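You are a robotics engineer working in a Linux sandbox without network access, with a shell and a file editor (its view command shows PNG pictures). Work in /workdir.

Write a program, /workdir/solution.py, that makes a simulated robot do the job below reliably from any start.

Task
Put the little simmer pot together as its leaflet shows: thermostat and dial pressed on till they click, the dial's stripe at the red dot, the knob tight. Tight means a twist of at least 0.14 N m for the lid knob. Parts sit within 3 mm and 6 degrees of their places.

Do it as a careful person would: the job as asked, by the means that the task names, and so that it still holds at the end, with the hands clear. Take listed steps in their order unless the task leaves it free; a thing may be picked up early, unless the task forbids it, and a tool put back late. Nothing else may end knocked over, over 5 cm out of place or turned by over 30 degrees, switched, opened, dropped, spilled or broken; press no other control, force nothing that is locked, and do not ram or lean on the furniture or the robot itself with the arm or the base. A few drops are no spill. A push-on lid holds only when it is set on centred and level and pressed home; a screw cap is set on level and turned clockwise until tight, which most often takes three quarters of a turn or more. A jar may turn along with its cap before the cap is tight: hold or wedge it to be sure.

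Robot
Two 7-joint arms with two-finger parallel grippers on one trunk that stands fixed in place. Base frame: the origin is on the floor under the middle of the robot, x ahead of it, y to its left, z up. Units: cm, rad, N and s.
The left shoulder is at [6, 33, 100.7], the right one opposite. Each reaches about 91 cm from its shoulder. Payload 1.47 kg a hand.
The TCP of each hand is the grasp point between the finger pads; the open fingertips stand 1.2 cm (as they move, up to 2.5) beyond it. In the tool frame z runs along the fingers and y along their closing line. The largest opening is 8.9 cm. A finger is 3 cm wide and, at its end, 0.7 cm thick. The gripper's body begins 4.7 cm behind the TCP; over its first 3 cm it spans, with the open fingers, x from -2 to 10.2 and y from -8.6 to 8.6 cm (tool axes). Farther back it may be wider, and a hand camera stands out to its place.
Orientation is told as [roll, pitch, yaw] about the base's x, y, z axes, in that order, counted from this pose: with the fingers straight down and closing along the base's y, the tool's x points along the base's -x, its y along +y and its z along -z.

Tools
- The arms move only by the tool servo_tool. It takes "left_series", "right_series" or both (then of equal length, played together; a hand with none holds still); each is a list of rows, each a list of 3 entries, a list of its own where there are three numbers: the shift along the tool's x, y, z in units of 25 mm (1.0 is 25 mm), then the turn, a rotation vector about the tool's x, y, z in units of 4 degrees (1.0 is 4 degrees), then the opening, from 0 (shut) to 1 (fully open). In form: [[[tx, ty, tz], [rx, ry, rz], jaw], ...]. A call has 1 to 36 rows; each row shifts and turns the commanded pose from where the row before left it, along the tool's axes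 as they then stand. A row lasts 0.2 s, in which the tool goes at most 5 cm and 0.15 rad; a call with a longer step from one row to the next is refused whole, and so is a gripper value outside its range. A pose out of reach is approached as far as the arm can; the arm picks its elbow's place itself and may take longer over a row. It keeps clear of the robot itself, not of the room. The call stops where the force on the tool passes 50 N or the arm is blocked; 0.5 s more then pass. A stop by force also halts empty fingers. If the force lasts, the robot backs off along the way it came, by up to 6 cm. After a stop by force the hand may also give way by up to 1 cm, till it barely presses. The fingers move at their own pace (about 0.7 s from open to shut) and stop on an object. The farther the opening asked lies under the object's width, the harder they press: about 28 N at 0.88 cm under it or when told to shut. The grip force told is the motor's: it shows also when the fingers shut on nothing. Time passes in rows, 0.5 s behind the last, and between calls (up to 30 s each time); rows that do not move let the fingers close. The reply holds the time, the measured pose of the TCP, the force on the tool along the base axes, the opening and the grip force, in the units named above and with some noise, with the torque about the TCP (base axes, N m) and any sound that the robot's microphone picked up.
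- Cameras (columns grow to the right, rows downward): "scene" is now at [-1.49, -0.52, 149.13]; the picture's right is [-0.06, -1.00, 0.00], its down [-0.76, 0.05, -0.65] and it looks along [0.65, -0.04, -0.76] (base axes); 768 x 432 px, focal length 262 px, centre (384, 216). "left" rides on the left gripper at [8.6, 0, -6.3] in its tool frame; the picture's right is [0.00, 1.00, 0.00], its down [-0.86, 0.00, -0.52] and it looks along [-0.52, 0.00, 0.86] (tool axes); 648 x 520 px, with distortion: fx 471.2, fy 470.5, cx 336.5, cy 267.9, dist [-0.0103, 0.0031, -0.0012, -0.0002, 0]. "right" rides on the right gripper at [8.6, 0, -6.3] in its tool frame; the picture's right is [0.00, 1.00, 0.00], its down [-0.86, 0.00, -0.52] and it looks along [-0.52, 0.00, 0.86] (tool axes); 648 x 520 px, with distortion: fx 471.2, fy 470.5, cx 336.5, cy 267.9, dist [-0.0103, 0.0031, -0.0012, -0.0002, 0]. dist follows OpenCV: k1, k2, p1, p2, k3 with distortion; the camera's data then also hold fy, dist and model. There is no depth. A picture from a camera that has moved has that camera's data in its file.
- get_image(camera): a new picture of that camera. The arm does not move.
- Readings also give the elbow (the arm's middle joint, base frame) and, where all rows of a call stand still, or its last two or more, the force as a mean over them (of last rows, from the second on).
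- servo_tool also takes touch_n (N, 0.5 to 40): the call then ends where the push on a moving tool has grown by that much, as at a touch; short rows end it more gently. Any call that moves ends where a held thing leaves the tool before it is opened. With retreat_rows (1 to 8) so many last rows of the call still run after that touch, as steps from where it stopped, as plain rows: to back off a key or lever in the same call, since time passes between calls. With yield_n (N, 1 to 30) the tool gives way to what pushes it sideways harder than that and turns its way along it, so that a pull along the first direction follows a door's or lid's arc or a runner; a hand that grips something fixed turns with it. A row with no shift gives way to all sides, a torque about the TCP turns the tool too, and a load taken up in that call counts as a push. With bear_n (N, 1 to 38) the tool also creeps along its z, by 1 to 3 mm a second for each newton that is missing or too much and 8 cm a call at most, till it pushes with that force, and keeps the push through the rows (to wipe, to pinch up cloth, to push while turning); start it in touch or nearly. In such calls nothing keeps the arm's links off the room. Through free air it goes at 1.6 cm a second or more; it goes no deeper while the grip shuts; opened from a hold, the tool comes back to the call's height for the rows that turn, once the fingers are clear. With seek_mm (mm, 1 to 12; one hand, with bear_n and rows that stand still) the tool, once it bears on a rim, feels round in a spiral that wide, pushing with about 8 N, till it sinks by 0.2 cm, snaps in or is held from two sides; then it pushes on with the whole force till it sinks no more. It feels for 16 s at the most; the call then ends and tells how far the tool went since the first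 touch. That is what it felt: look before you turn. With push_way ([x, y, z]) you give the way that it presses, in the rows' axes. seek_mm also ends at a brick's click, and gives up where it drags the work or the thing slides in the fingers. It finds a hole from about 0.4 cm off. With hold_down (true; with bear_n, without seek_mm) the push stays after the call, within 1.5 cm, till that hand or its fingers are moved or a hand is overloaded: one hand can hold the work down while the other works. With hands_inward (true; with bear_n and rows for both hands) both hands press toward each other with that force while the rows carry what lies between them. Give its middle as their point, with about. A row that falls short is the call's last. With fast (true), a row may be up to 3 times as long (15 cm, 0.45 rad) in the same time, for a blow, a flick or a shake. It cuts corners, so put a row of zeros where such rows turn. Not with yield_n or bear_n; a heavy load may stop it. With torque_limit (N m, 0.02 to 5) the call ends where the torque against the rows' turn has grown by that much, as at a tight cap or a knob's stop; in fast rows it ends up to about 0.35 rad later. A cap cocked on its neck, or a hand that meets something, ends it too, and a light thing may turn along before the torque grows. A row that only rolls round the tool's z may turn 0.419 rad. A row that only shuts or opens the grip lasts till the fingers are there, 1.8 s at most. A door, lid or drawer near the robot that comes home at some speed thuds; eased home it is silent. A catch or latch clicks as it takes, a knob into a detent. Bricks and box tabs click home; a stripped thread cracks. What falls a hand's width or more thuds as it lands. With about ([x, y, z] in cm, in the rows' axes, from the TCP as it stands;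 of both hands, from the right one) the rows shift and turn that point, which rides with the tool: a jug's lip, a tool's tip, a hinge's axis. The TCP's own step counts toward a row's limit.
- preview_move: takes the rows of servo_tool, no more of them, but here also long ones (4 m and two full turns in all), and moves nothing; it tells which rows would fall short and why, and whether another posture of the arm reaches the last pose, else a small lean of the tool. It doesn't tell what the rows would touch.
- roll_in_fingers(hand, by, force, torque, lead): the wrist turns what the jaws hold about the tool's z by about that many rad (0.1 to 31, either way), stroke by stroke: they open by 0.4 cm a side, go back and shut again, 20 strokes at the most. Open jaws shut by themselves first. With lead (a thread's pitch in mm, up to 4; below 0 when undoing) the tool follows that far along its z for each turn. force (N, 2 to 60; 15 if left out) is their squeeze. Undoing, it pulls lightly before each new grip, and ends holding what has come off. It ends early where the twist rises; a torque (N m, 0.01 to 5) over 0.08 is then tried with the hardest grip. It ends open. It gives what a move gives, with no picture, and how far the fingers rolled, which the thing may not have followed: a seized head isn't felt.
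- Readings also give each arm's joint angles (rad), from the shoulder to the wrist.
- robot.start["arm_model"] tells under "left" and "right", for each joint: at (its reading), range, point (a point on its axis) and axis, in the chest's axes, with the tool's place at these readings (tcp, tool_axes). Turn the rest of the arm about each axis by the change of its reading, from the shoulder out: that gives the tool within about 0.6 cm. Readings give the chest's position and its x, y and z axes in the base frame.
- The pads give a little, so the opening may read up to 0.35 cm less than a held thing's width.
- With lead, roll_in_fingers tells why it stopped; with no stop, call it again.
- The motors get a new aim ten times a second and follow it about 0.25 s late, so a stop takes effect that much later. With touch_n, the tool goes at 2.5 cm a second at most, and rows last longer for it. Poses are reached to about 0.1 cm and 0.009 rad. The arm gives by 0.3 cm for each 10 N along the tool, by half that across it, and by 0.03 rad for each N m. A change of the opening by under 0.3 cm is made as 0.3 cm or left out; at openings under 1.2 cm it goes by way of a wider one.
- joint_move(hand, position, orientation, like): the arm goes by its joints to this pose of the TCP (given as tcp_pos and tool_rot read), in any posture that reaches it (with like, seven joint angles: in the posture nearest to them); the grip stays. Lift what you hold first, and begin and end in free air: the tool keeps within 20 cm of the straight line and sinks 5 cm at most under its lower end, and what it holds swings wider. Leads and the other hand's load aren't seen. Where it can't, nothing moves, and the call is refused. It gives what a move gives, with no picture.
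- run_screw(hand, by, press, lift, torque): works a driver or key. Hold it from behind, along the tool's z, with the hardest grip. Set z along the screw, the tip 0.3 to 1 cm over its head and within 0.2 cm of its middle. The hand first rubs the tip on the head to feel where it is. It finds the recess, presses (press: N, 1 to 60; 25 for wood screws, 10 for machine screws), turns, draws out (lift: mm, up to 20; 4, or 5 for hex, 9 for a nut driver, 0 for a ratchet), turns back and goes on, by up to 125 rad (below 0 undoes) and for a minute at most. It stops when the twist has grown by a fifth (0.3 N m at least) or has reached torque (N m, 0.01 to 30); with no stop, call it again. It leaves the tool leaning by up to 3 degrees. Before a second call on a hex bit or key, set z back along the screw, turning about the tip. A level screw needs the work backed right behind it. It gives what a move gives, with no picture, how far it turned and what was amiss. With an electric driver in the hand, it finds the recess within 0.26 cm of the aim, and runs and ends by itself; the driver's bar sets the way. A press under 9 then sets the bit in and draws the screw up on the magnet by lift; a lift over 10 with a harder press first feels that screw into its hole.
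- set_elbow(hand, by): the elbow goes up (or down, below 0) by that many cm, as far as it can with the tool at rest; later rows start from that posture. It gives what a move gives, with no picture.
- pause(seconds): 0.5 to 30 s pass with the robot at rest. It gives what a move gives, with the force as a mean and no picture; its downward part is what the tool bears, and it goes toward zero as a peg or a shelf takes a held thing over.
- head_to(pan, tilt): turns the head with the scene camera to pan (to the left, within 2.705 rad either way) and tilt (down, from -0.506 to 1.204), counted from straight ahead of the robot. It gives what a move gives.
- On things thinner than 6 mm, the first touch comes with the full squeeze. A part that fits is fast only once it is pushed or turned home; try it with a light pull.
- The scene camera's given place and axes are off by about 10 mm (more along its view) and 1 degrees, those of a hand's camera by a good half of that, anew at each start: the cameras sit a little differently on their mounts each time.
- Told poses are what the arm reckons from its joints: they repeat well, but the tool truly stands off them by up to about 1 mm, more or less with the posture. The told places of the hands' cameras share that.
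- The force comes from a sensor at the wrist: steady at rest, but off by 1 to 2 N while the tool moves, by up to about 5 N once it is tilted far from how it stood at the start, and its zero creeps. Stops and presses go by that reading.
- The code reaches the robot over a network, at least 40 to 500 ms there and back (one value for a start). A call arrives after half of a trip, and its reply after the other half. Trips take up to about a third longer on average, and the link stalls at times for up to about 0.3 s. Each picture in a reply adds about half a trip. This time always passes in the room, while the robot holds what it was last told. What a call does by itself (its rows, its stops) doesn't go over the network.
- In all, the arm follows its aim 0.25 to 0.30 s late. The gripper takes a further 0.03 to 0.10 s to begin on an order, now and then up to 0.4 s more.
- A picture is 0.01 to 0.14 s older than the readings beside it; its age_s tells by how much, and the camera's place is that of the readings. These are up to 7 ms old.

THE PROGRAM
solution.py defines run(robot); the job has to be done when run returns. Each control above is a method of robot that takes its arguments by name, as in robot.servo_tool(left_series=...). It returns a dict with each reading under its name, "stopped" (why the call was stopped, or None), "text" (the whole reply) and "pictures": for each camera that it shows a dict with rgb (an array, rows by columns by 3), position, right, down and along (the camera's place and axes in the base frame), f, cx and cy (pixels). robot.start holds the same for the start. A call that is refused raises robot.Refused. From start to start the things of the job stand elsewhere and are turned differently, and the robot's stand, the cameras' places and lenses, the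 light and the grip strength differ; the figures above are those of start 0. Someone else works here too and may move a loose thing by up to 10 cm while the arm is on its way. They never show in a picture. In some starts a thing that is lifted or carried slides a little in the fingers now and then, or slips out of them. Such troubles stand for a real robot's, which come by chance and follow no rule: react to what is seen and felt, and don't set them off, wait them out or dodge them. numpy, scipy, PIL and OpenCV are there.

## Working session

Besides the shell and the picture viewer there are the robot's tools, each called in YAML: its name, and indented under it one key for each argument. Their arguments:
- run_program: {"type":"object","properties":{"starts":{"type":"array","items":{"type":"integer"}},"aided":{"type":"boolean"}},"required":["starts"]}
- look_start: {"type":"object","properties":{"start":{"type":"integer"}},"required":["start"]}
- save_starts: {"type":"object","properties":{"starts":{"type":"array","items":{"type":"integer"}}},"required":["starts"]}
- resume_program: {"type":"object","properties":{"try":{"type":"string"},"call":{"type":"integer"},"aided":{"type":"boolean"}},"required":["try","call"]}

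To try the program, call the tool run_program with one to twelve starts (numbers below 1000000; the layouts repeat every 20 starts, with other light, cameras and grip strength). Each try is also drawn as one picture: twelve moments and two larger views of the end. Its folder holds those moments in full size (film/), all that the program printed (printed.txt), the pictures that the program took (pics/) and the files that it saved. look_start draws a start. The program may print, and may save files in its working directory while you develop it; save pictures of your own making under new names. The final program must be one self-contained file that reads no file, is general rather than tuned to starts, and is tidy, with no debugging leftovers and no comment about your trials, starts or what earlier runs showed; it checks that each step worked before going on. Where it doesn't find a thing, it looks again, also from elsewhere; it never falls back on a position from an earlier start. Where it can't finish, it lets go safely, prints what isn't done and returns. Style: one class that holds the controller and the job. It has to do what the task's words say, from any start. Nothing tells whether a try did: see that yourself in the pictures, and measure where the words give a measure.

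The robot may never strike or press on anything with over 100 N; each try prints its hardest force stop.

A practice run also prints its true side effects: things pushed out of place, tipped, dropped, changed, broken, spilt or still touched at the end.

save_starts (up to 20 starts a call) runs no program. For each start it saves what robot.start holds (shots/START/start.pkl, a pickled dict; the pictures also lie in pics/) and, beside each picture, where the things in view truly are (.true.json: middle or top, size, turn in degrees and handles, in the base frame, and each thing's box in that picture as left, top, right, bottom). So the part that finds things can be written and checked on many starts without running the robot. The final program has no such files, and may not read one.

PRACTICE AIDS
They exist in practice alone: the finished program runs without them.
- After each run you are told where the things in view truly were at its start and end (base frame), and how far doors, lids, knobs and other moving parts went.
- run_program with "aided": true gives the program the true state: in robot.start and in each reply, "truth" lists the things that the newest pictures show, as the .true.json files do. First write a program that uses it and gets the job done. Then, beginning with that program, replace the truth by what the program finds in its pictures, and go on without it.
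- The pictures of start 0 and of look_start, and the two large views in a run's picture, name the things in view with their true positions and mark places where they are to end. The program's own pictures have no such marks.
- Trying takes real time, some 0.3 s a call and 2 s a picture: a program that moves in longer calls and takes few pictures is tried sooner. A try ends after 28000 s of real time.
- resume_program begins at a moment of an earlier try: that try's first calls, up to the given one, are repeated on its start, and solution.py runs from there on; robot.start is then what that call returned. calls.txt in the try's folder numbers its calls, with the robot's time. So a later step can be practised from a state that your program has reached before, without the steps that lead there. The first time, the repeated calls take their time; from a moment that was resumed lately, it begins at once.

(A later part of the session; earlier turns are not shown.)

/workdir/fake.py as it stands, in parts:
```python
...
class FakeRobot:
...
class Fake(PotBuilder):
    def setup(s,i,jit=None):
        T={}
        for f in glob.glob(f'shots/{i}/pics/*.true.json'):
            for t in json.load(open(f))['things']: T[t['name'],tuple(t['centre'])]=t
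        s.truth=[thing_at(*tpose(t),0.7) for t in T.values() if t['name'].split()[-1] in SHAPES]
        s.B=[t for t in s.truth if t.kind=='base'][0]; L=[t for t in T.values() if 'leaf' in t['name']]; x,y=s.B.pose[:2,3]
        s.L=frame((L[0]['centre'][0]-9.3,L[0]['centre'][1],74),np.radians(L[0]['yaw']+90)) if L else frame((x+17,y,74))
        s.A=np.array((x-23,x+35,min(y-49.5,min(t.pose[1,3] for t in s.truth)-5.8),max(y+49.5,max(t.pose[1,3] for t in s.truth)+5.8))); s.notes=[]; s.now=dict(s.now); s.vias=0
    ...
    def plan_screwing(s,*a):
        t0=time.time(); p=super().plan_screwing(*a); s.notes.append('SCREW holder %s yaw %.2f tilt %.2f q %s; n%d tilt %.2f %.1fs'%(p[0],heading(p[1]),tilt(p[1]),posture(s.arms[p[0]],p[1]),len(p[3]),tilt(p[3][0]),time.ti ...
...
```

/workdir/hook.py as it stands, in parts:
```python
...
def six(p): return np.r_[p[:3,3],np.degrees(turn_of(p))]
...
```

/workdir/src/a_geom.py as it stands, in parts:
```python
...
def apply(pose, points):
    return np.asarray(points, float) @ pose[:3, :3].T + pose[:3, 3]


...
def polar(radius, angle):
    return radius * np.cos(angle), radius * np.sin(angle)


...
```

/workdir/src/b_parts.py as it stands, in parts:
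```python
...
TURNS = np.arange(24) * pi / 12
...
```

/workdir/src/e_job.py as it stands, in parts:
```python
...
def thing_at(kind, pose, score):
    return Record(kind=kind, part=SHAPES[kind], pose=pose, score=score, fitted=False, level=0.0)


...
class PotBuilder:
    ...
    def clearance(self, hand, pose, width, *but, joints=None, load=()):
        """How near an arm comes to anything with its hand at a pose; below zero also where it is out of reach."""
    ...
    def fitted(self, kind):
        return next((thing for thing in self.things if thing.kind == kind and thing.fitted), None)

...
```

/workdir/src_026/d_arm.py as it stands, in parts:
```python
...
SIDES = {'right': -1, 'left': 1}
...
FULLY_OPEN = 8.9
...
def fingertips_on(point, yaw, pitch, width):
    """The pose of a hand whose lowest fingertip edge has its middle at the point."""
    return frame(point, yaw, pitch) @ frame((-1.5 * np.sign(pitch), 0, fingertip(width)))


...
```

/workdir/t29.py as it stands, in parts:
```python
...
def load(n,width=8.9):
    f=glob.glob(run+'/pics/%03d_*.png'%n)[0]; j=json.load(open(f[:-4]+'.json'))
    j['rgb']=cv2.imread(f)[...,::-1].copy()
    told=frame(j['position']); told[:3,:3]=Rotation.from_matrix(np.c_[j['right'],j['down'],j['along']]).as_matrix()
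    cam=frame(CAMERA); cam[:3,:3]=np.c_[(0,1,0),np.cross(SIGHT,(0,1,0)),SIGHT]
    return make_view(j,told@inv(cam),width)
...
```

run_program:
  starts: [2010,2016,3000,3001,3003,3006,3012,3013,3015,3017]

```text
start 2010: the program ran to its end; ended at 923 s after 458 calls; force stops 0; side effects: none; picture: runs/029_start2010/film.png
truly, at the start (base frame, cm): simmer pot base middle [46.2, -3.3, 76.8], turned -87.0 degrees; gold heat shield middle [54.0, 33.2, 74.7], turned 130.0 degrees; ceramic spacer middle [37.2, 20.9, 74.9], turned 15.0 degrees; ceramic spacer middle [32.1, 19.1, 74.9], turned 70.0 degrees; ceramic spacer middle [29.0, 26.3, 74.9], turned -41.0 degrees; grey heating plate middle [34.9, 36.6, 75.0], turned 161.0 degrees; white pot shell middle [51.3, 14.3, 79.1], turned 0.0 degrees; black side handle middle [27.3, 4.1, 75.0], turned -55.0 degrees; black side handle middle [29.1, -8.6, 75.0], turned -129.0 degrees; little crock middle [39.0, -25.9, 78.0], turned -84.0 degrees; little glass lid middle [38.1, -44.6, 76.4], turned -114.0 degrees; blue thermostat middle [34.2, 9.5, 75.0], turned -107.0 degrees; lid knob middle [24.5, -30.8, 75.3], turned -22.0 degrees; orange dial middle [26.2, -37.5, 74.9], turned -88.0 degrees; simmer pot leaflet middle [72.0, -11.6, 87.3], turned -89.0 degrees
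truly, at the end (base frame, cm): simmer pot base middle [46.2, -3.1, 76.8], turned -86.0 degrees; gold heat shield middle [49.1, -3.0, 77.7], turned 153.0 degrees; grey heating plate middle [49.1, -3.0, 80.0], turned 154.0 degrees; white pot shell middle [49.0, -3.0, 81.3], turned 93.0 degrees; black side handle middle [48.6, 6.0, 84.9], turned 93.0 degrees; black side handle middle [49.6, -12.1, 84.9], turned -87.0 degrees; little crock middle [49.1, -3.1, 83.7], turned -59.0 degrees; little glass lid middle [49.1, -3.1, 89.4], turned -117.0 degrees; blue thermostat middle [49.0, -2.9, 78.3], turned -137.0 degrees; lid knob middle [49.1, -3.1, 92.5], turned -50.0 degrees; orange dial middle [39.3, -3.6, 77.1], turned -86.0 degrees

start 2016: the program ran to its end; ended at 1091 s after 561 calls; force stops 0; side effects: none; picture: runs/029_start2016/film.png
truly, at the start (base frame, cm): simmer pot base middle [42.9, 0.5, 76.8], turned -88.0 degrees; gold heat shield middle [63.4, 34.6, 74.7], turned -92.0 degrees; ceramic spacer middle [26.1, 7.4, 74.9], turned -177.0 degrees; ceramic spacer middle [56.3, -3.1, 74.9], turned 103.0 degrees; ceramic spacer middle [26.7, 24.2, 74.9], turned 105.0 degrees; grey heating plate middle [36.7, 42.8, 75.0], turned -9.0 degrees; white pot shell middle [48.5, 19.5, 79.1], turned 0.0 degrees; black side handle middle [33.3, -27.0, 75.0], turned -81.0 degrees; black side handle middle [32.8, -16.1, 75.0], turned 141.0 degrees; little crock middle [47.1, -19.1, 78.0], turned 2.0 degrees; little glass lid middle [64.2, -33.7, 76.4], turned -14.0 degrees; blue thermostat middle [36.7, 32.2, 75.0], turned 74.0 degrees; lid knob middle [24.9, -20.0, 75.3], turned -152.0 degrees; orange dial middle [41.3, -30.8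, 74.9], turned 100.0 degrees; simmer pot leaflet middle [70.3, 3.9, 87.3], turned -95.0 degrees
truly, at the end (base frame, cm): simmer pot base middle [42.6, 0.4, 76.8], turned -87.0 degrees; white pot shell middle [45.4, 0.4, 81.3], turned -87.0 degrees; black side handle middle [45.9, -8.6, 84.9], turned -87.0 degrees; black side handle middle [45.0, 9.4, 84.9], turned 93.0 degrees; little crock middle [45.5, 0.4, 83.7], turned 8.0 degrees; little glass lid middle [45.3, 0.5, 89.4], turned -15.0 degrees; lid knob middle [45.3, 0.5, 92.1], turned -143.0 degrees; orange dial middle [35.7, 0.0, 77.1], turned -88.0 degrees

start 3000: the program ran to its end; ended at 1055 s after 578 calls; force stops 0; side effects: none; picture: runs/029_start3000/film.png
truly, at the start (base frame, cm): simmer pot base middle [59.6, 0.2, 76.8], turned -93.0 degrees; gold heat shield middle [88.2, 38.2, 74.7], turned -159.0 degrees; ceramic spacer middle [45.1, 3.3, 74.9], turned 152.0 degrees; ceramic spacer middle [43.8, 8.4, 74.9], turned 92.0 degrees; ceramic spacer middle [46.6, 25.5, 74.9], turned -47.0 degrees; grey heating plate middle [57.1, 37.3, 75.0], turned 11.0 degrees; white pot shell middle [68.1, 19.8, 79.1], turned -11.0 degrees; black side handle middle [56.1, -17.4, 75.0], turned 48.0 degrees; black side handle middle [54.8, -29.9, 75.0], turned 34.0 degrees; little crock middle [69.0, -18.5, 78.0], turned -94.0 degrees; little glass lid middle [69.0, -39.7, 76.4], turned 32.0 degrees; blue thermostat middle [53.7, 16.9, 75.0], turned -5.0 degrees; lid knob middle [48.7, -14.2, 75.3], turned 21.0 degrees; orange dial middle [44.6, -19.5, 74.9], turned -8.0 degrees
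truly, at the end (base frame, cm): simmer pot base middle [59.7, 0.2, 76.8], turned -92.0 degrees; white pot shell middle [62.6, 0.2, 81.3], turned -92.0 degrees; black side handle middle [62.3, -8.8, 84.9], turned -92.0 degrees; black side handle middle [62.9, 9.2, 84.9], turned 88.0 degrees; little crock middle [62.7, 0.2, 83.7], turned -96.0 degrees; little glass lid middle [62.6, 0.1, 89.4], turned 83.0 degrees; lid knob middle [62.6, 0.1, 92.1], turned 49.0 degrees; orange dial middle [52.9, 0.5, 77.1], turned -93.0 degrees

start 3001: the program ran to its end; ended at 1075 s after 562 calls; force stops 0; side effects: none; picture: runs/029_start3001/film.png
truly, at the start (base frame, cm): simmer pot base middle [63.2, 1.0, 76.8], turned -90.0 degrees; gold heat shield middle [75.1, 37.8, 74.7], turned -134.0 degrees; ceramic spacer middle [49.2, 14.5, 74.9], turned -141.0 degrees; ceramic spacer middle [46.8, 4.4, 74.9], turned 92.0 degrees; ceramic spacer middle [53.1, 24.6, 74.9], turned 71.0 degrees; grey heating plate middle [55.0, 34.1, 75.0], turned -95.0 degrees; white pot shell middle [68.3, 18.5, 79.1], turned -1.0 degrees; black side handle middle [51.5, -21.2, 75.0], turned 100.0 degrees; black side handle middle [52.9, -41.0, 75.0], turned 72.0 degrees; little crock middle [66.8, -17.7, 78.0], turned -167.0 degrees; little glass lid middle [70.8, -38.4, 76.4], turned 117.0 degrees; blue thermostat middle [56.0, 14.1, 75.0], turned -70.0 degrees; lid knob middle [56.3, -33.8, 75.3], turned -180.0 degrees; orange dial middle [45.3, -35.8, 74.9], turned 176.0 degrees
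truly, at the end (base frame, cm): simmer pot base middle [63.2, 1.0, 76.8], turned -90.0 degrees; white pot shell middle [66.0, 0.9, 81.3], turned -90.0 degrees; black side handle middle [66.1, 9.9, 84.9], turned 90.0 degrees; black side handle middle [66.1, -8.1, 84.9], turned -90.0 degrees; little crock middle [66.1, 0.9, 83.7], turned -134.0 degrees; little glass lid middle [66.1, 0.9, 89.4], turned -168.0 degrees; lid knob middle [66.1, 0.9, 92.1], turned 178.0 degrees; orange dial middle [56.3, 1.0, 77.1], turned -91.0 degrees

start 3003: the program ran to its end; ended at 1006 s after 530 calls; force stops 0; side effects: none; picture: runs/029_start3003/film.png
truly, at the start (base frame, cm): simmer pot base middle [43.5, -6.1, 76.8], turned -88.0 degrees; gold heat shield middle [57.5, 32.9, 74.7], turned -58.0 degrees; ceramic spacer middle [32.6, 12.5, 74.9], turned -39.0 degrees; ceramic spacer middle [41.9, 33.5, 74.9], turned -34.0 degrees; ceramic spacer middle [28.0, -6.4, 74.9], turned -34.0 degrees; grey heating plate middle [30.9, 33.5, 75.0], turned 25.0 degrees; white pot shell middle [48.6, 11.5, 79.1], turned 0.0 degrees; black side handle middle [27.3, -35.7, 75.0], turned 78.0 degrees; black side handle middle [38.4, -20.3, 75.0], turned -14.0 degrees; little crock middle [49.9, -24.3, 78.0], turned -91.0 degrees; little glass lid middle [42.5, -43.4, 76.4], turned -113.0 degrees; blue thermostat middle [36.9, 7.4, 75.0], turned 90.0 degrees; lid knob middle [30.6, -22.8, 75.3], turned 143.0 degrees; orange dial middle [30.8, -46.6, 74.9], turned -89.0 degrees; simmer pot leaflet middle [69.9, -0.3, 87.3], turned -88.0 degrees
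truly, at the end (base frame, cm): simmer pot base middle [43.4, -6.0, 76.8], turned -88.0 degrees; white pot shell middle [46.3, -5.9, 81.3], turned -88.0 degrees; black side handle middle [46.0, 3.1, 84.9], turned 92.0 degrees; black side handle middle [46.7, -14.9, 84.9], turned -88.0 degrees; little crock middle [46.3, -5.8, 83.7], turned -79.0 degrees; little glass lid middle [46.2, -5.8, 89.4], turned -110.0 degrees; lid knob middle [46.2, -5.8, 92.1], turned 153.0 degrees; orange dial middle [36.6, -6.3, 77.1], turned -89.0 degrees

start 3006: the program ran to its end; ended at 1157 s after 546 calls; force stops 0; side effects: none; picture: runs/029_start3006/film.png
truly, at the start (base frame, cm): simmer pot base middle [60.8, -0.1, 76.8], turned -85.0 degrees; gold heat shield middle [71.5, 38.3, 74.7], turned -77.0 degrees; ceramic spacer middle [47.4, 21.3, 74.9], turned -52.0 degrees; ceramic spacer middle [52.0, 21.2, 74.9], turned -33.0 degrees; ceramic spacer middle [56.8, 15.9, 74.9], turned 90.0 degrees; grey heating plate middle [50.6, 39.1, 75.0], turned -79.0 degrees; white pot shell middle [72.3, 20.3, 79.1], turned -4.0 degrees; black side handle middle [54.3, -17.5, 75.0], turned -94.0 degrees; black side handle middle [46.1, -14.3, 75.0], turned 96.0 degrees; little crock middle [66.5, -18.7, 78.0], turned -92.0 degrees; little glass lid middle [70.3, -35.9, 76.4], turned 83.0 degrees; blue thermostat middle [52.8, 12.2, 75.0], turned -97.0 degrees; lid knob middle [46.4, -30.6, 75.3], turned 159.0 degrees; orange dial middle [53.1, -36.6, 74.9], turned 62.0 degrees
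truly, at the end (base frame, cm): simmer pot base middle [61.0, -0.1, 76.8], turned -85.0 degrees; white pot shell middle [63.8, 0.1, 81.3], turned -84.0 degrees; black side handle middle [64.7, -8.8, 84.9], turned -84.0 degrees; black side handle middle [62.9, 9.1, 84.9], turned 96.0 degrees; little crock middle [63.8, 0.1, 83.7], turned -96.0 degrees; little glass lid middle [63.7, 0.1, 89.4], turned 114.0 degrees; lid knob middle [63.7, 0.1, 92.1], turned 162.0 degrees; orange dial middle [54.1, -0.7, 77.1], turned -83.0 degrees

start 3012: the program ran to its end; ended at 1056 s after 578 calls; force stops 0; side effects: none; picture: runs/029_start3012/film.png
truly, at the start (base frame, cm): simmer pot base middle [56.5, 0.9, 76.8], turned -86.0 degrees; gold heat shield middle [63.7, 38.8, 74.7], turned 25.0 degrees; ceramic spacer middle [36.3, 10.2, 74.9], turned 70.0 degrees; ceramic spacer middle [38.5, 14.8, 74.9], turned 70.0 degrees; ceramic spacer middle [41.5, 11.1, 74.9], turned -156.0 degrees; grey heating plate middle [44.3, 35.9, 75.0], turned -78.0 degrees; white pot shell middle [58.5, 19.5, 79.1], turned 0.0 degrees; black side handle middle [39.0, -43.1, 75.0], turned 174.0 degrees; black side handle middle [42.5, -13.1, 75.0], turned 76.0 degrees; little crock middle [59.7, -19.0, 78.0], turned -102.0 degrees; little glass lid middle [55.1, -39.3, 76.4], turned 58.0 degrees; blue thermostat middle [46.0, 14.4, 75.0], turned 151.0 degrees; lid knob middle [39.1, -23.4, 75.3], turned -140.0 degrees; orange dial middle [38.6, -31.9, 74.9], turned -56.0 degrees
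truly, at the end (base frame, cm): simmer pot base middle [56.6, 0.8, 76.8], turned -86.0 degrees; white pot shell middle [59.4, 0.9, 81.3], turned -85.0 degrees; black side handle middle [60.2, -8.1, 84.9], turned -85.0 degrees; black side handle middle [58.7, 9.9, 84.9], turned 95.0 degrees; little crock middle [59.4, 0.8, 83.7], turned -100.0 degrees; little glass lid middle [59.4, 0.9, 89.4], turned 109.0 degrees; lid knob middle [59.4, 0.9, 92.1], turned 141.0 degrees; orange dial middle [49.7, 0.3, 77.1], turned -85.0 degrees

start 3013: the program ran to its end; ended at 927 s after 458 calls; force stops 0; side effects: none; picture: runs/029_start3013/film.png
truly, at the start (base frame, cm): simmer pot base middle [66.6, 1.0, 76.8], turned -85.0 degrees; gold heat shield middle [74.9, 39.9, 74.7], turned -155.0 degrees; ceramic spacer middle [51.1, 2.5, 74.9], turned -54.0 degrees; ceramic spacer middle [44.7, -9.3, 74.9], turned -174.0 degrees; ceramic spacer middle [49.2, -2.7, 74.9], turned -69.0 degrees; grey heating plate middle [52.2, 39.9, 75.0], turned 69.0 degrees; white pot shell middle [69.0, 21.2, 79.1], turned -2.0 degrees; black side handle middle [49.3, -19.9, 75.0], turned 73.0 degrees; black side handle middle [48.2, -34.7, 75.0], turned 102.0 degrees; little crock middle [65.1, -20.0, 78.0], turned -111.0 degrees; little glass lid middle [71.0, -39.6, 76.4], turned 112.0 degrees; blue thermostat middle [49.2, 18.5, 75.3], turned -71.0 degrees; lid knob middle [49.0, -25.5, 75.3], turned -85.0 degrees; orange dial middle [54.2, -40.9, 74.9], turned 122.0 degrees
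truly, at the end (base frame, cm): simmer pot base middle [66.6, 0.9, 76.8], turned -84.0 degrees; white pot shell middle [69.4, 1.2, 81.3], turned -84.0 degrees; black side handle middle [68.5, 10.2, 84.9], turned 96.0 degrees; black side handle middle [70.3, -7.8, 84.9], turned -84.0 degrees; little crock middle [69.5, 1.1, 83.7], turned -97.0 degrees; little glass lid middle [69.5, 1.2, 89.4], turned 177.0 degrees; lid knob middle [69.5, 1.2, 92.4], turned 18.0 degrees; orange dial middle [59.8, 0.3, 77.1], turned -85.0 degrees

start 3015: the program ran to its end; ended at 1350 s after 593 calls; force stops 0; side effects: none; picture: runs/029_start3015/film.png
truly, at the start (base frame, cm): simmer pot base middle [63.2, 0.8, 76.8], turned -93.0 degrees; gold heat shield middle [77.4, 38.6, 74.7], turned 51.0 degrees; ceramic spacer middle [61.0, 43.0, 74.9], turned -126.0 degrees; ceramic spacer middle [46.4, 7.0, 74.9], turned -87.0 degrees; ceramic spacer middle [77.1, -2.8, 74.9], turned 95.0 degrees; grey heating plate middle [49.9, 36.2, 75.0], turned -134.0 degrees; white pot shell middle [66.9, 18.5, 79.1], turned -1.0 degrees; black side handle middle [47.0, 11.7, 75.0], turned -82.0 degrees; black side handle middle [56.9, -39.6, 75.0], turned 55.0 degrees; little crock middle [67.1, -18.8, 78.0], turned -6.0 degrees; little glass lid middle [72.0, -37.9, 76.4], turned 133.0 degrees; blue thermostat middle [51.1, 18.5, 75.0], turned 57.0 degrees; lid knob middle [46.3, -32.9, 75.3], turned -162.0 degrees; orange dial middle [51.6, -31.8, 74.9], turned -82.0 degrees
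truly, at the end (base frame, cm): simmer pot base middle [63.5, 1.0, 76.8], turned -95.0 degrees; white pot shell middle [66.3, 0.7, 81.3], turned -95.0 degrees; black side handle middle [65.5, -8.3, 84.9], turned -95.0 degrees; black side handle middle [67.1, 9.6, 84.9], turned 85.0 degrees; little crock middle [66.3, 0.8, 83.7], turned 23.0 degrees; little glass lid middle [66.4, 0.8, 89.4], turned -165.0 degrees; lid knob middle [66.4, 0.8, 92.1], turned -179.0 degrees; orange dial middle [56.6, 1.5, 77.1], turned -94.0 degrees

start 3017: the program ran to its end; ended at 1010 s after 539 calls; force stops 0; side effects: none; picture: runs/029_start3017/film.png
truly, at the start (base frame, cm): simmer pot base middle [46.9, 0.9, 76.8], turned -85.0 degrees; gold heat shield middle [60.2, 37.7, 74.7], turned 93.0 degrees; ceramic spacer middle [28.3, 15.3, 74.9], turned -26.0 degrees; ceramic spacer middle [31.1, 21.4, 74.9], turned 132.0 degrees; ceramic spacer middle [36.5, 23.5, 74.9], turned 54.0 degrees; grey heating plate middle [33.2, 36.6, 75.0], turned 4.0 degrees; white pot shell middle [50.7, 19.9, 79.1], turned -1.0 degrees; black side handle middle [30.4, -12.0, 75.0], turned -106.0 degrees; black side handle middle [27.7, -30.7, 75.0], turned -33.0 degrees; little crock middle [49.4, -18.0, 78.0], turned -88.0 degrees; little glass lid middle [53.7, -37.5, 76.4], turned 151.0 degrees; blue thermostat middle [37.2, 15.4, 75.0], turned 139.0 degrees; lid knob middle [34.6, -28.8, 75.3], turned -117.0 degrees; orange dial middle [34.5, -36.4, 74.9], turned -58.0 degrees; simmer pot leaflet middle [74.3, -6.3, 87.3], turned -91.0 degrees
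truly, at the end (base frame, cm): simmer pot base middle [46.8, 1.0, 76.8], turned -86.0 degrees; white pot shell middle [49.7, 1.3, 81.3], turned -86.0 degrees; black side handle middle [50.3, -7.7, 84.9], turned -86.0 degrees; black side handle middle [49.0, 10.3, 84.9], turned 94.0 degrees; little crock middle [49.6, 1.3, 83.7], turned -78.0 degrees; little glass lid middle [49.7, 1.3, 89.4], turned 151.0 degrees; lid knob middle [49.7, 1.3, 92.1], turned -120.0 degrees; orange dial middle [40.0, 0.5, 77.1], turned -85.0 degrees
```

```bash
cd /workdir; for s in 2010 3013 3003; do echo == $s; grep -n -A200 'plan knob' runs/029_start$s/printed.txt | cut -c1-330 | grep -v '^[0-9]*- *$' | head -60; done
```

```text
== 2010
128:[390 t812] plan knob ('right', 'cost 3.6', 'at', array([ 24.76, -31.07]), 's0.66', 'yaw 2.95>2.67 tilt 0.30>0.30', '') 7.9s
129:[392 t818] plan knob ('right', 'cost 3.6', 'at', array([ 24.67, -30.81]), 's0.60', 'yaw -3.10>2.67 tilt 0.30>0.30', '') 2.7s
130-[400 t840] im 67 hold knob 0.6113372949246075 w 3.16 [ 0.   -0.06 -0.28 -0.04 -0.   -0.13] 
131-[405 t849] im 68 hold knob 0.5448173271621698 w 3.16 [ 0.01 -0.02  0.   -0.01 -0.   -0.04] 
132-[405 t849] im 68 host lid 0.7832624551274145 [-0.05  0.06 -0.29  0.    0.    0.  ] 
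133-[409 t857] lowered knob touch rel base [  0.06  -0.17  16.87  -0.27   0.07 -31.15] F [ 1.2 -0.7  0.6] w 3.16
134-[414 t863] im 69 host lid 0.8736501932064511 [-0.01  0.06  0.02  0.    0.    0.  ] 
135-[414 t863] im 69 inspect knob OK 0.6587732058033545 [ 0.01 -0.02 -0.01] [ 0.18  0.71 -0.14] 
136-no way to turn the knob
137-no way to turn the knob
138-no way to turn the knob
139-no way to turn the knob
140-no way to turn the knob
141-no way to turn the knob
142-no way to turn the knob
143-no way to turn the knob
144-Not done: screw the knob, centre the lid
148-END []
== 3013
108:[374 t760] plan knob ('right', 'cost 4.0', 'at', array([ 48.91, -25.78]), 's0.79', 'yaw -2.17>-2.51 tilt 0.30>0.30', '') 0.9s
109:[376 t764] plan knob ('right', 'cost 3.9', 'at', array([ 49.  , -25.58]), 's0.68', 'yaw -2.17>-2.51 tilt 0.30>0.30', '') 0.9s
110-[384 t784] im 68 hold knob 0.7429517375969666 w 3.16 [ 0.07  0.04  0.09 -0.06  0.    0.19] 
111-[389 t794] im 69 hold knob 0.7304156259381516 w 3.16 [-0.01 -0.01 -0.    0.01 -0.   -0.04] 
112-[389 t794] im 69 host lid 0.921461643265219 [0.   0.   0.08 0.   0.   0.  ] 
113-[393 t801] lowered knob touch rel base [ -0.03  -0.13  17.74  -0.08  -0.08 -29.17] F [-0.4 -1.6 -0.9] w 3.16
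114-[394 t804] rub 0.05 dz -0.50 [-0.03 -0.09 17.24] F [-0.1 -1.6 -2.1]
115-[395 t805] lowered knob touch rel base [  0.    -0.1   17.17  -0.04  -0.04 -29.15] F [-0.4 -1.6 -0.3] w 3.16
116-[400 t811] im 70 host lid 0.930260108103428 [ 0.03 -0.1  -0.    0.    0.    0.  ] 
117-[400 t811] im 70 inspect knob OK 0.6969889007313613 [ 0.01 -0.01 -0.03] [0.04 0.42 0.02] 
118-[400 t811] screwplan left yaw -1.05 tilt 1.10 9 tilt 0.45 9.5s
119-[412 t839] screw bear [0.4 0.5 1.5] > [ 0.1  0.6 11.7] 6
120-[412 t839] screw start []
121-[415 t843] im 71 host lid 0.9297010683907636 [-0.11  0.05 -0.05  0.    0.    0.  ] 
122-[421 t859] screw before [-0.07  0.12] []
123-[428 t867] screw tighten [0.2  0.19 0.19 0.18 0.18 0.17 0.16] F [-1.3  1.8 -0.3] []
124-[435 t884] screw before [-0.06  0.11] []
125-[442 t892] screw tighten [0.19 0.18 0.17 0.18 0.18 0.15 0.16] F [-1.3  1.5 -1.5] []
126-[443 t894] screw end []
127-[454 t914] im 72 host base 0.7604236935709884 [ 0.06  0.   -0.01  0.    0.   -0.03] 
128-[454 t914] im 72 host shell 0.840826339761563 [-0.05  0.08  0.01  0.    0.    0.07] 
129-[454 t914] im 72 host lid 0.8734136728752063 [-0.01 -0.17 -0.15  0.    0.    0.  ] 
130-[456 t922] im 73 host base 0.8916523394979222 [-0.05 -0.02 -0.    0.    0.   -0.04] 
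131-[456 t922] im 73 host shell 0.5532368336990697 [ 0.15 -0.11 -0.    0.    0.   -0.39] 
132-[456 t922] im 73 host lid 0.8810467082817559 [-0.05  0.27  0.01  0.    0.   -0.  ] 
133-[456 t922] lid offset [ 0.09 -0.06]
137-END []
== 3003
123:[403 t726] plan knob ('right', 'cost 2.0', 'at', array([ 30.66, -22.98]), 's0.79', 'yaw 2.38>2.41 tilt 0.00>0.00', '') 0.8s
124:[405 t730] plan knob ('right', 'cost 2.0', 'at', array([ 30.6 , -22.78]), 's0.68', 'yaw 2.36>2.41 tilt 0.00>0.00', '') 0.8s
125-[413 t747] im 70 hold knob 0.6888377782654505 w 3.15 [-0.    0.02 -0.17  0.    0.    0.12] 
126-[418 t755] im 71 hold knob 0.6888795034194048 w 3.15 [ 0.    0.01 -0.02  0.    0.   -0.02] 
127-[418 t755] im 71 host lid 0.897783821133319 [ 0.05  0.   -0.08  0.    0.    0.  ] 
128-[422 t762] lowered knob touch rel base [ 0.08 -0.11 16.89  0.12  0.2   0.35] F [-0.4 -0.3  0.5] w 3.15
129-[427 t766] im 72 host lid 0.9110841592562104 [-0.1   0.03  0.02  0.    0.    0.  ] 
130-[427 t766] im 72 inspect knob OK 0.7929106814078056 [ 0.01 -0.02 -0.01] [ 0.27  0.08 -0.08] 
131-[427 t766] screwplan right yaw 1.31 tilt 1.10 12 tilt 0.00 15.5s
132-[436 t792] screw bear [-0.2  0.3  0.7] > [-1.1 -0.3 11.6] 5
133-[436 t792] screw start []
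134-[439 t796] im 73 host lid 0.9511725269899871 [ 0.01 -0.    0.14  0.    0.    0.  ] 
135-[508 t974] servo_tool STOP stopped in row 17 (left hand): the torque grew by the amount asked; the commanded pose is now the measured one [  46.22   -5.84   94.73    0.16    0.18 -170.28] F [0.7 2.3 0.8] w 3.19 HEARD None
136-[513 t978] screw bear [-0.4 -0.2  1.9] > [-1.7  0.3 12.3] 5
137-[513 t978] screw before [-0.    0.03 -0.01  0.03 -0.01 -0.   -0.01  0.01 -0.01  0.01 -0.02  0.01 -0.01 -0.01 -0.02  0.01 -0.03 -0.02 -0.03] []
138-[515 t980] screw tighten [0.21 0.25] F [1.2 0.9 0.4] []
139-[516 t981] screw end []
140-[526 t996] im 74 host base 0.8015594838569992 [ 0.05 -0.03 -0.2   0.    0.   -0.01] 
141-[526 t996] im 74 host shell 0.7711124762096608 [-0.15 -0.21  0.19  0.    0.   -0.37] 
142-[526 t996] im 74 host lid 0.9072757988516803 [ 0.13  0.15 -0.18  0.    0.    0.  ] 
143-[528 t1002] im 75 host base 0.8293253193314205 [0.03 0.06 0.19 0.   0.   0.57] 
144-[528 t1002] im 75 host shell 0.7826151757980313 [ 0.16  0.1  -0.19  0.    0.   -0.02] 
145-[528 t1002] im 75 host lid 0.931087360799534 [-0.22 -0.09  0.07  0.    0.    0.  ] 
146-[528 t1002] lid offset [-0.06  0.09]
150-END []
```

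```bash
cd /workdir && for d in runs/029_*; do echo "== $d rubs $(grep -c ' rub ' $d/printed.txt) BAD $(grep -c BAD $d/printed.txt)"; grep -v '^\[' $d/printed.txt | grep -v '^ *$' | cut -c1-200; grep -h 'thud\|REFUSED' $d/printed.txt | cut -c1-200; done
```

```text
== runs/029_start2010 rubs 15 BAD 0
no way to turn the knob
no way to turn the knob
no way to turn the knob
no way to turn the knob
no way to turn the knob
no way to turn the knob
no way to turn the knob
no way to turn the knob
Not done: screw the knob, centre the lid
END []
== runs/029_start2016 rubs 15 BAD 0
the lid is not in the fingers as it should be
END []
== runs/029_start3000 rubs 12 BAD 0
END []
== runs/029_start3001 rubs 1 BAD 0
the spacer is not in the fingers as it should be
END []
== runs/029_start3003 rubs 5 BAD 1
END []
== runs/029_start3006 rubs 3 BAD 0
END []
== runs/029_start3012 rubs 9 BAD 1
the plate is not in the fingers as it should be
END []
== runs/029_start3013 rubs 2 BAD 0
the spacer is not in the fingers as it should be
END []
== runs/029_start3015 rubs 21 BAD 1
END []
== runs/029_start3017 rubs 9 BAD 0
END []
```

```bash
cd /workdir && for d in runs/01[5-9]_* runs/02[0-39]_*; do if grep -q screwplan $d/printed.txt; then echo "== ${d#runs/} $(grep -h screwplan $d/printed.txt | tail -1 | cut -d' ' -f4-12)"; grep -h 'screw before\|screw tighten' $d/printed.txt | cut -d' ' -f4- | sed 's/  */ /g; s/\[\]//' | cut -c1-190 | tail -4; fi; done | awk '/^==/{t=$NF; show=($0 !~ /tilt 0.00/)} show' | head -120
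```

```text
== 015_start13 right yaw 1.31 tilt 0.95 3 tilt 0.30 1.7s
== 016_start13 left yaw -1.05 tilt 1.10 7 tilt 0.45 3.6s
== 017_start46 left yaw -1.05 tilt 1.10 11 tilt 0.15 11.2s
before [-0.01 -0.01 -0.02 0.02 -0.01 -0.01 -0.01 0. -0.01 -0. -0. -0.01 -0.01 0.01 -0.01 0.01 -0.01 0. -0. -0.03 -0.02] [([63.8, 0.1], -83.0), (87.0, 93.0), (90.7, 161.0)]
tighten [0.22 0.23] F [ 1. -0.5 -0.1] [([63.8, 0.1], -84.0), (87.0, 93.0), (90.7, 157.0)]
== 018_start41 right yaw 1.05 tilt 1.10 9 tilt 0.15 6.1s
before [ 0.02 0.03 0.02 0.02 0.01 -0.01 0.01 0.03 0.01 -0. 0.01 -0. -0. 0.05 -0. 0.03 0.02 0.02 0.01 0.01 -0. -0.03 0.01 0.03 0.01 0.04 0.01] [([66.2, 1.2], -142.0), (87.0, -180.0), (90.7, -
tighten [0.22 0.23] F [1.1 0.7 0.5] [([66.2, 1.2], -142.0), (87.0, -180.0), (90.7, -179.0)]
== 021_start115 right yaw 1.05 tilt 1.10 9 tilt 0.15 6.5s
before [ 0.01 0.06 -0. 0.05 -0. 0.03 -0.01 0.05 -0.01 0.05 -0. 0.05 -0. 0.03 0.01 0.04 -0. 0.03 -0.01 0.03 -0. 0.02 -0. 0.06 -0.01 0.03 -0.01] 
tighten [0.27 0.27] F [0.5 0.1 0. ] 
== 023_start113 left yaw -1.05 tilt 1.10 9 tilt 0.45 3.6s
before [-0.02 0. -0.03 0.03 -0.01 0.03 -0.01 0.02 -0.02 -0. -0.01 -0.01 -0.03 -0.02 -0. 0.02 -0.01 -0.02 -0.03 -0.03 -0.03 -0. -0.02 -0.02 -0.01 -0.01 -0.03] 
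tighten [0.25 0.3 ] F [ 0.4 -2.6 0.1] 
== 023_start121 right yaw 1.05 tilt 1.10 9 tilt 0.15 6.6s
before [ 0.02 0. 0.02 -0.01 0.01 -0.02 0.01 -0.04 0. -0.01 0.01 -0.01 0. -0.05 0.01 -0.02 0.01 -0.01 0.01 -0.05 0.01 -0.03 0. -0.05 0.01 -0.04 0.01] 
tighten [0.17 0.18 0.17 0.18 0.24 0.21] F [1.2 0.6 0.3] 
== 023_start126 left yaw -1.05 tilt 1.10 11 tilt 0.15 10.5s
before [-0.03 -0.02 -0.02 -0.02 -0.02 -0.02 -0.02 0.01 -0.02 -0.01 -0.03 0.01 -0.03 0. -0.03 0.02 -0.03 0. -0.03 -0.01 -0.03] 
tighten [0.21 0.25] F [ 0.2 -0.4 -0.1] 
== 029_start3001 right yaw 1.05 tilt 1.10 9 tilt 0.15 5.8s
before [ 0.02 -0.01 0.02 0.02 0.02 -0.01 0.02 0.01 0.01 -0. 0.01 -0. 0.02 -0.01 0.01 -0.01 0.02 -0.01 0.03 0.01 0.02 -0.01 0.02 0. 0.02 0.01 0.02] 
tighten [0.18 0.22 0.24] F [ 2.4 -0.3 -0.4] 
== 029_start3006 left yaw -1.05 tilt 1.10 11 tilt 0.15 18.6s
before [ 0.03 -0. 0.01 -0.04 0.03 0. 0.03 -0. 0.03 -0.02 0.03 -0.02 0.03 -0.04 0.02 0.01 0.02 -0.03 0.03 -0.01 0.03] 
tighten [0.17 0.2 0.19 0.2 0.21] F [ 1.8 -1. -0.3] 
== 029_start3013 left yaw -1.05 tilt 1.10 9 tilt 0.45 9.5s
before [-0.07 0.12] 
tighten [0.2 0.19 0.19 0.18 0.18 0.17 0.16] F [-1.3 1.8 -0.3] 
before [-0.06 0.11] 
tighten [0.19 0.18 0.17 0.18 0.18 0.15 0.16] F [-1.3 1.5 -1.5] 
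== 029_start3015 right yaw 1.05 tilt 1.10 9 tilt 0.15 6.0s
before [ 0.01 0.06 -0. 0.06 -0. 0.06 -0. 0.05 -0. 0.04 -0. 0.04 -0. 0.07 -0. 0.06 0.01 0.06 -0. 0.05 0.01 0.05 -0. 0.08 -0. 0.06 0.01] 
tighten [0.26 0.27] F [ 0.3 0.8 -0.4] 
```

```bash
cd /workdir && sed -n '415,444p' runs/029_start3013/calls.txt | cut -c1-260; cat show.sh; ls runs/029_start3013/film
```

```text
415 843.8 s get_image
416 848.5 s servo_tool
417 849.7 s servo_tool
418 850.8 s servo_tool
419 852.0 s servo_tool
420 853.7 s servo_tool
421 858.8 s servo_tool
422 860.0 s servo_tool
423 861.1 s servo_tool
424 862.2 s servo_tool
425 863.4 s servo_tool
426 864.5 s servo_tool
427 865.6 s servo_tool
428 866.8 s servo_tool
429 868.1 s servo_tool
430 874.2 s servo_tool
431 875.4 s servo_tool
432 876.5 s servo_tool
433 877.7 s servo_tool
434 879.2 s servo_tool
435 884.3 s servo_tool
436 885.5 s servo_tool
437 886.6 s servo_tool
438 887.8 s servo_tool
439 888.9 s servo_tool
440 890.0 s servo_tool
441 891.2 s servo_tool
442 892.3 s servo_tool
443 893.7 s servo_tool
444 894.8 s servo_tool
sed -e "s/{\"\(left\|right\) joints allow.*//" -e 's/the force on the tool changed by as much as was asked; the commanded pose now lies on the row.s line, as far along as the tool got/touch/' -e 's/; the commanded pose is now the measured one//' -e "s/array(//g; s/[',()]//g" -e 's/\(0\.[0-9][0-9]\)[0-9]\{6,\}/\1/g' -e 's/\[ */[/g; s/  */ /g; s/\([ []-\?\)0\./\1./g; s/^\[\([0-9]*\) t[0-9]*\]/\1/' $1/printed.txt | grep -v "STOP stopped in row [0-9]* [a-z]* hand: touch" | cut -c1-${2:-170}
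00_0s.png
01_29s.png
02_98s.png
03_130s.png
04_182s.png
05_231s.png
06_327s.png
07_412s.png
08_570s.png
09_709s.png
10_926s.png
11_927s.png
```

```bash
cd /workdir && cat > t39.py <<'E'
import sys
sys.argv=sys.argv[:1]
exec(open('/workdir/fake.py').read())
for n in (69,70,80):
    f=glob.glob('runs/029_start2010/im%03d_*'%n)
    if not f: continue
    r=pickle.load(open(f[0],'rb'))
    b=Fake(FakeRobot(pickle.load(open('shots/10/start.pkl','rb')))); b.setup(10)
    b.table,b.area,b.leaflet=r['table'],r['area'],r['leaflet']; b.things=[]
    for k,P,s,fi,he in r['things']:
        t=thing_at(k,P,s); t.fitted=True; b.things.append(t)
    b.base=b.fitted('base'); b.parked=True; b.hand='right'
    print(n,b.table,b.area,six(b.leaflet)); 
    for t in b.things: print('  ',t.kind,six(t.pose))
    knob,lid=b.fitted('knob'),b.fitted('lid'); rim = apply(lid.pose, (0, 0, 0.93))
    for h in SIDES:
        for lean in (1.1,1.25):
            print(h,lean,np.array([b.clearance(h,fingertips_on(rim + (*polar(-3.5, yaw), 0), yaw, -lean, FULLY_OPEN),FULLY_OPEN,lid) for yaw in TURNS]))
    try: b.plan_screwing(knob,lid); print(b.notes)
    except Setback as e: print(e)
E
./py t39.py; ls runs/029_start2010/im07* runs/029_start2010/im08* | head; grep -n 'crock\|lid' runs/029_start2010/printed.txt | tail -22 | cut -c1-200
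```

```text
69 74.27207270501737 [ 21.29  82.54 -53.41  46.09] [ 62.54 -11.66  74.27   0.     0.     1.15]
   base [49.1  -2.92 74.27  0.    0.    4.05]
   spacer [ 47.56  -6.14  77.44   0.     0.   -71.14]
   lid [ 49.08  -3.06  86.96   0.     0.   -27.11]
   spacer [ 52.77  -2.68  77.44   0.     0.   109.28]
   spacer [  47.13   -0.02   77.44   -0.     -0.   -131.3 ]
   handle [ 49.77 -12.09  84.14   0.     0.   -86.06]
   handle [48.56  5.87 84.14  0.    0.   93.49]
   crock [ 49.16  -3.09  79.95   0.     0.   152.95]
   shell [ 49.11  -3.13  76.44   0.     0.   -86.52]
   plate [49.15 -3.   79.24  0.    0.    4.03]
   thermostat [49.09 -3.03 77.37  0.    0.   34.02]
   shield [ 49.19  -2.97  77.27   0.     0.   124.01]
   knob [ 49.17  -3.09  91.14  -0.27   0.07 -27.1 ]
   dial [  39.49   -3.66   76.58   -0.78   -0.43 -175.37]
right 1.1 [ 0.18 -9.   -9.   -9.    0.18  0.18  0.18  0.18  0.18 -0.91 -3.11 -9.   -9.   -9.   -9.   -9.   -9.   -9.   -9.   -1.59  0.18  0.18  0.18  0.18]
right 1.25 [ 0.18 -9.   -9.   -9.   -9.   -0.3  -0.42 -0.44  0.18 -2.51 -9.   -9.   -9.   -9.   -9.   -9.   -9.   -9.   -9.   -0.33  0.18  0.18  0.18  0.18]
left 1.1 [ 0.18  0.18  0.18  0.18 -1.21 -9.   -9.   -9.   -9.   -9.   -9.   -9.   -9.   -9.   -9.   -1.12  0.18  0.18  0.18  0.18 -9.   -9.   -9.    0.18]
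left 1.25 [ 0.18  0.18  0.18  0.18  0.18 -9.   -9.   -9.   -9.   -9.   -9.   -9.   -9.   -9.   -9.   -1.45  0.18 -0.21 -0.29 -0.33 -9.   -9.   -9.   -9.  ]
no way to turn the knob
70 74.27207270501737 [ 21.29  82.54 -53.41  46.09] [ 62.54 -11.66  74.27   0.     0.     1.15]
   base [49.1  -2.92 74.27  0.    0.    4.05]
   spacer [ 47.56  -6.14  77.44   0.     0.   -71.14]
   lid [ 49.09  -3.    86.98   0.     0.   -27.11]
   spacer [ 52.77  -2.68  77.44   0.     0.   109.28]
   spacer [  47.13   -0.02   77.44   -0.     -0.   -131.3 ]
   handle [ 49.77 -12.09  84.14   0.     0.   -86.06]
   handle [48.56  5.87 84.14  0.    0.   93.49]
   crock [ 49.16  -3.09  79.95   0.     0.   152.95]
   shell [ 49.11  -3.13  76.44   0.     0.   -86.52]
   plate [49.15 -3.   79.24  0.    0.    4.03]
   thermostat [49.09 -3.03 77.37  0.    0.   34.02]
   shield [ 49.19  -2.97  77.27   0.     0.   124.01]
   knob [ 49.08  -3.01  91.08   0.     0.   -27.24]
   dial [  39.49   -3.66   76.58   -0.78   -0.43 -175.37]
right 1.1 [ 0.2  -9.   -9.   -9.    0.2   0.2   0.2   0.2   0.2  -0.93 -3.1  -9.   -9.   -9.   -9.   -9.   -9.   -9.   -9.   -1.61  0.2   0.2   0.2   0.2 ]
right 1.25 [ 0.2  -9.   -9.   -9.   -9.   -0.32 -0.48 -0.49  0.2  -2.49 -9.   -9.   -9.   -9.   -9.   -9.   -9.   -9.   -9.   -0.27  0.2   0.2   0.2   0.2 ]
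left 1.1 [ 0.2   0.2   0.2   0.2  -1.23 -9.   -9.   -9.   -9.   -9.   -9.   -9.   -9.   -9.   -9.   -1.1   0.2   0.2   0.2   0.2  -9.   -9.   -9.    0.2 ]
left 1.25 [ 0.2   0.2   0.2   0.2   0.2  -9.   -9.   -9.   -9.   -9.   -9.   -9.   -9.   -9.   -9.   -1.39  0.2  -0.15 -0.23 -0.27 -9.   -9.   -9.   -9.  ]
no way to turn the knob
80 74.27207270501737 [ 21.29  82.54 -53.41  46.09] [ 62.54 -11.66  74.27   0.     0.     1.15]
   base [49.1  -2.92 74.27  0.    0.    4.05]
   spacer [ 47.56  -6.14  77.44   0.     0.   -71.14]
   lid [ 49.09  -3.    86.98   0.     0.   -27.11]
   spacer [ 52.77  -2.68  77.44   0.     0.   109.28]
   spacer [  47.13   -0.02   77.44   -0.     -0.   -131.3 ]
   handle [ 49.77 -12.09  84.14   0.     0.   -86.06]
   handle [48.56  5.87 84.14  0.    0.   93.49]
   crock [ 49.16  -3.09  79.95   0.     0.   152.95]
   shell [ 49.11  -3.13  76.44   0.     0.   -86.52]
   plate [49.15 -3.   79.24  0.    0.    4.03]
   thermostat [49.09 -3.03 77.37  0.    0.   34.02]
   shield [ 49.19  -2.97  77.27   0.     0.   124.01]
   knob [ 49.08  -3.01  91.08   0.     0.   -27.24]
   dial [  39.49   -3.66   76.58   -0.78   -0.43 -175.37]
right 1.1 [ 0.2  -9.   -9.   -9.    0.2   0.2   0.2   0.2   0.2  -0.93 -3.1  -9.   -9.   -9.   -9.   -9.   -9.   -9.   -9.   -1.61  0.2   0.2   0.2   0.2 ]
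right 1.25 [ 0.2  -9.   -9.   -9.   -9.   -0.32 -0.48 -0.49  0.2  -2.49 -9.   -9.   -9.   -9.   -9.   -9.   -9.   -9.   -9.   -0.27  0.2   0.2   0.2   0.2 ]
left 1.1 [ 0.2   0.2   0.2   0.2  -1.23 -9.   -9.   -9.   -9.   -9.   -9.   -9.   -9.   -9.   -9.   -1.1   0.2   0.2   0.2   0.2  -9.   -9.   -9.    0.2 ]
left 1.25 [ 0.2   0.2   0.2   0.2   0.2  -9.   -9.   -9.   -9.   -9.   -9.   -9.   -9.   -9.   -9.   -1.39  0.2  -0.15 -0.23 -0.27 -9.   -9.   -9.   -9.  ]
no way to turn the knob
runs/029_start2010/im070_right.pkl
runs/029_start2010/im071_right.pkl
runs/029_start2010/im072_right.pkl
runs/029_start2010/im073_right.pkl
runs/029_start2010/im074_right.pkl
runs/029_start2010/im075_right.pkl
runs/029_start2010/im076_right.pkl
runs/029_start2010/im077_right.pkl
runs/029_start2010/im078_right.pkl
runs/029_start2010/im079_right.pkl
2:[31 t65] base(49,-3)0.71 spacer(29,26)0.89 lid(38,-44)0.86 spacer(37,21)0.85 spacer(32,19)0.84 handle(29,-9)0.82 handle(27,4)0.81 crock(39,-26)0.78 shell(51,14)0.77 plate(35,37)0.76 thermostat(35,11
112:[342 t723] plan crock ('right', 'cost 1.5', 'at', array([ 39.01, -25.94]), 's0.78', 'yaw 1.35>1.89 tilt 0.00>0.00', '') 0.8s
113:[344 t727] plan crock ('right', 'cost 1.5', 'at', array([ 38.9 , -26.25]), 's0.49', 'yaw 1.38>1.89 tilt 0.00>0.00', '') 0.8s
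114:[352 t744] im 59 hold crock 0.5713920303576516 w 2.0 [ 0.01  0.06 -0.32  0.    0.    1.99] 
115:[357 t752] im 60 hold crock 0.5733492131953192 w 2.0 [-0.   -0.04 -0.05  3.92 -1.29 -0.33] 
117:[361 t762] lowered crock free rel base [  0.09  -0.24   5.4   -0.72   0.27 148.9 ] F [ 1.  -0.3 -2. ] w 2.0
119:[366 t768] im 61 inspect crock OK 0.7605118224502903 [ 0.03 -0.01 -0.3 ] [-0.25  0.02  0.  ] 
120:[366 t768] plan lid ('right', 'cost 1.8', 'at', array([ 38.25, -44.43]), 's0.86', 'yaw 2.52>2.41 tilt 0.00>0.00', '') 3.7s
121:[368 t773] plan lid ('right', 'cost 1.7', 'at', array([ 38.18, -44.62]), 's0.83', 'yaw 2.72>2.67 tilt 0.00>0.00', '') 1.5s
122:[376 t790] im 63 hold lid 0.7744881444082324 w 2.2 [ 0.13  0.01 -0.3   0.    0.    0.19] 
123:[381 t798] im 64 hold lid 0.7402026650546957 w 2.2 [-0.01  0.    0.    0.    0.    0.  ] 
124:[381 t798] im 64 host crock 0.7653573086519682 [-0.03  0.01 -0.21  0.    0.   -0.  ] 
125:[385 t806] lowered lid touch rel base [ -0.    -0.16  12.73   0.16  -0.29 -31.16] F [0.9 0.  0.4] w 2.2
126:[390 t812] im 65 host crock 0.3424188670190913 [-0.02 -0.04  0.22  0.    0.    0.  ] 
127:[390 t812] im 65 inspect lid OK 0.835856174603751 [-0.04 -0.07 -0.24] [ 0.34 -0.13  0.  ] 
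132:[405 t849] im 68 host lid 0.7832624551274145 [-0.05  0.06 -0.29  0.    0.    0.  ] 
134:[414 t863] im 69 host lid 0.8736501932064511 [-0.01  0.06  0.02  0.    0.    0.  ] 
144:Not done: screw the knob, centre the lid
```

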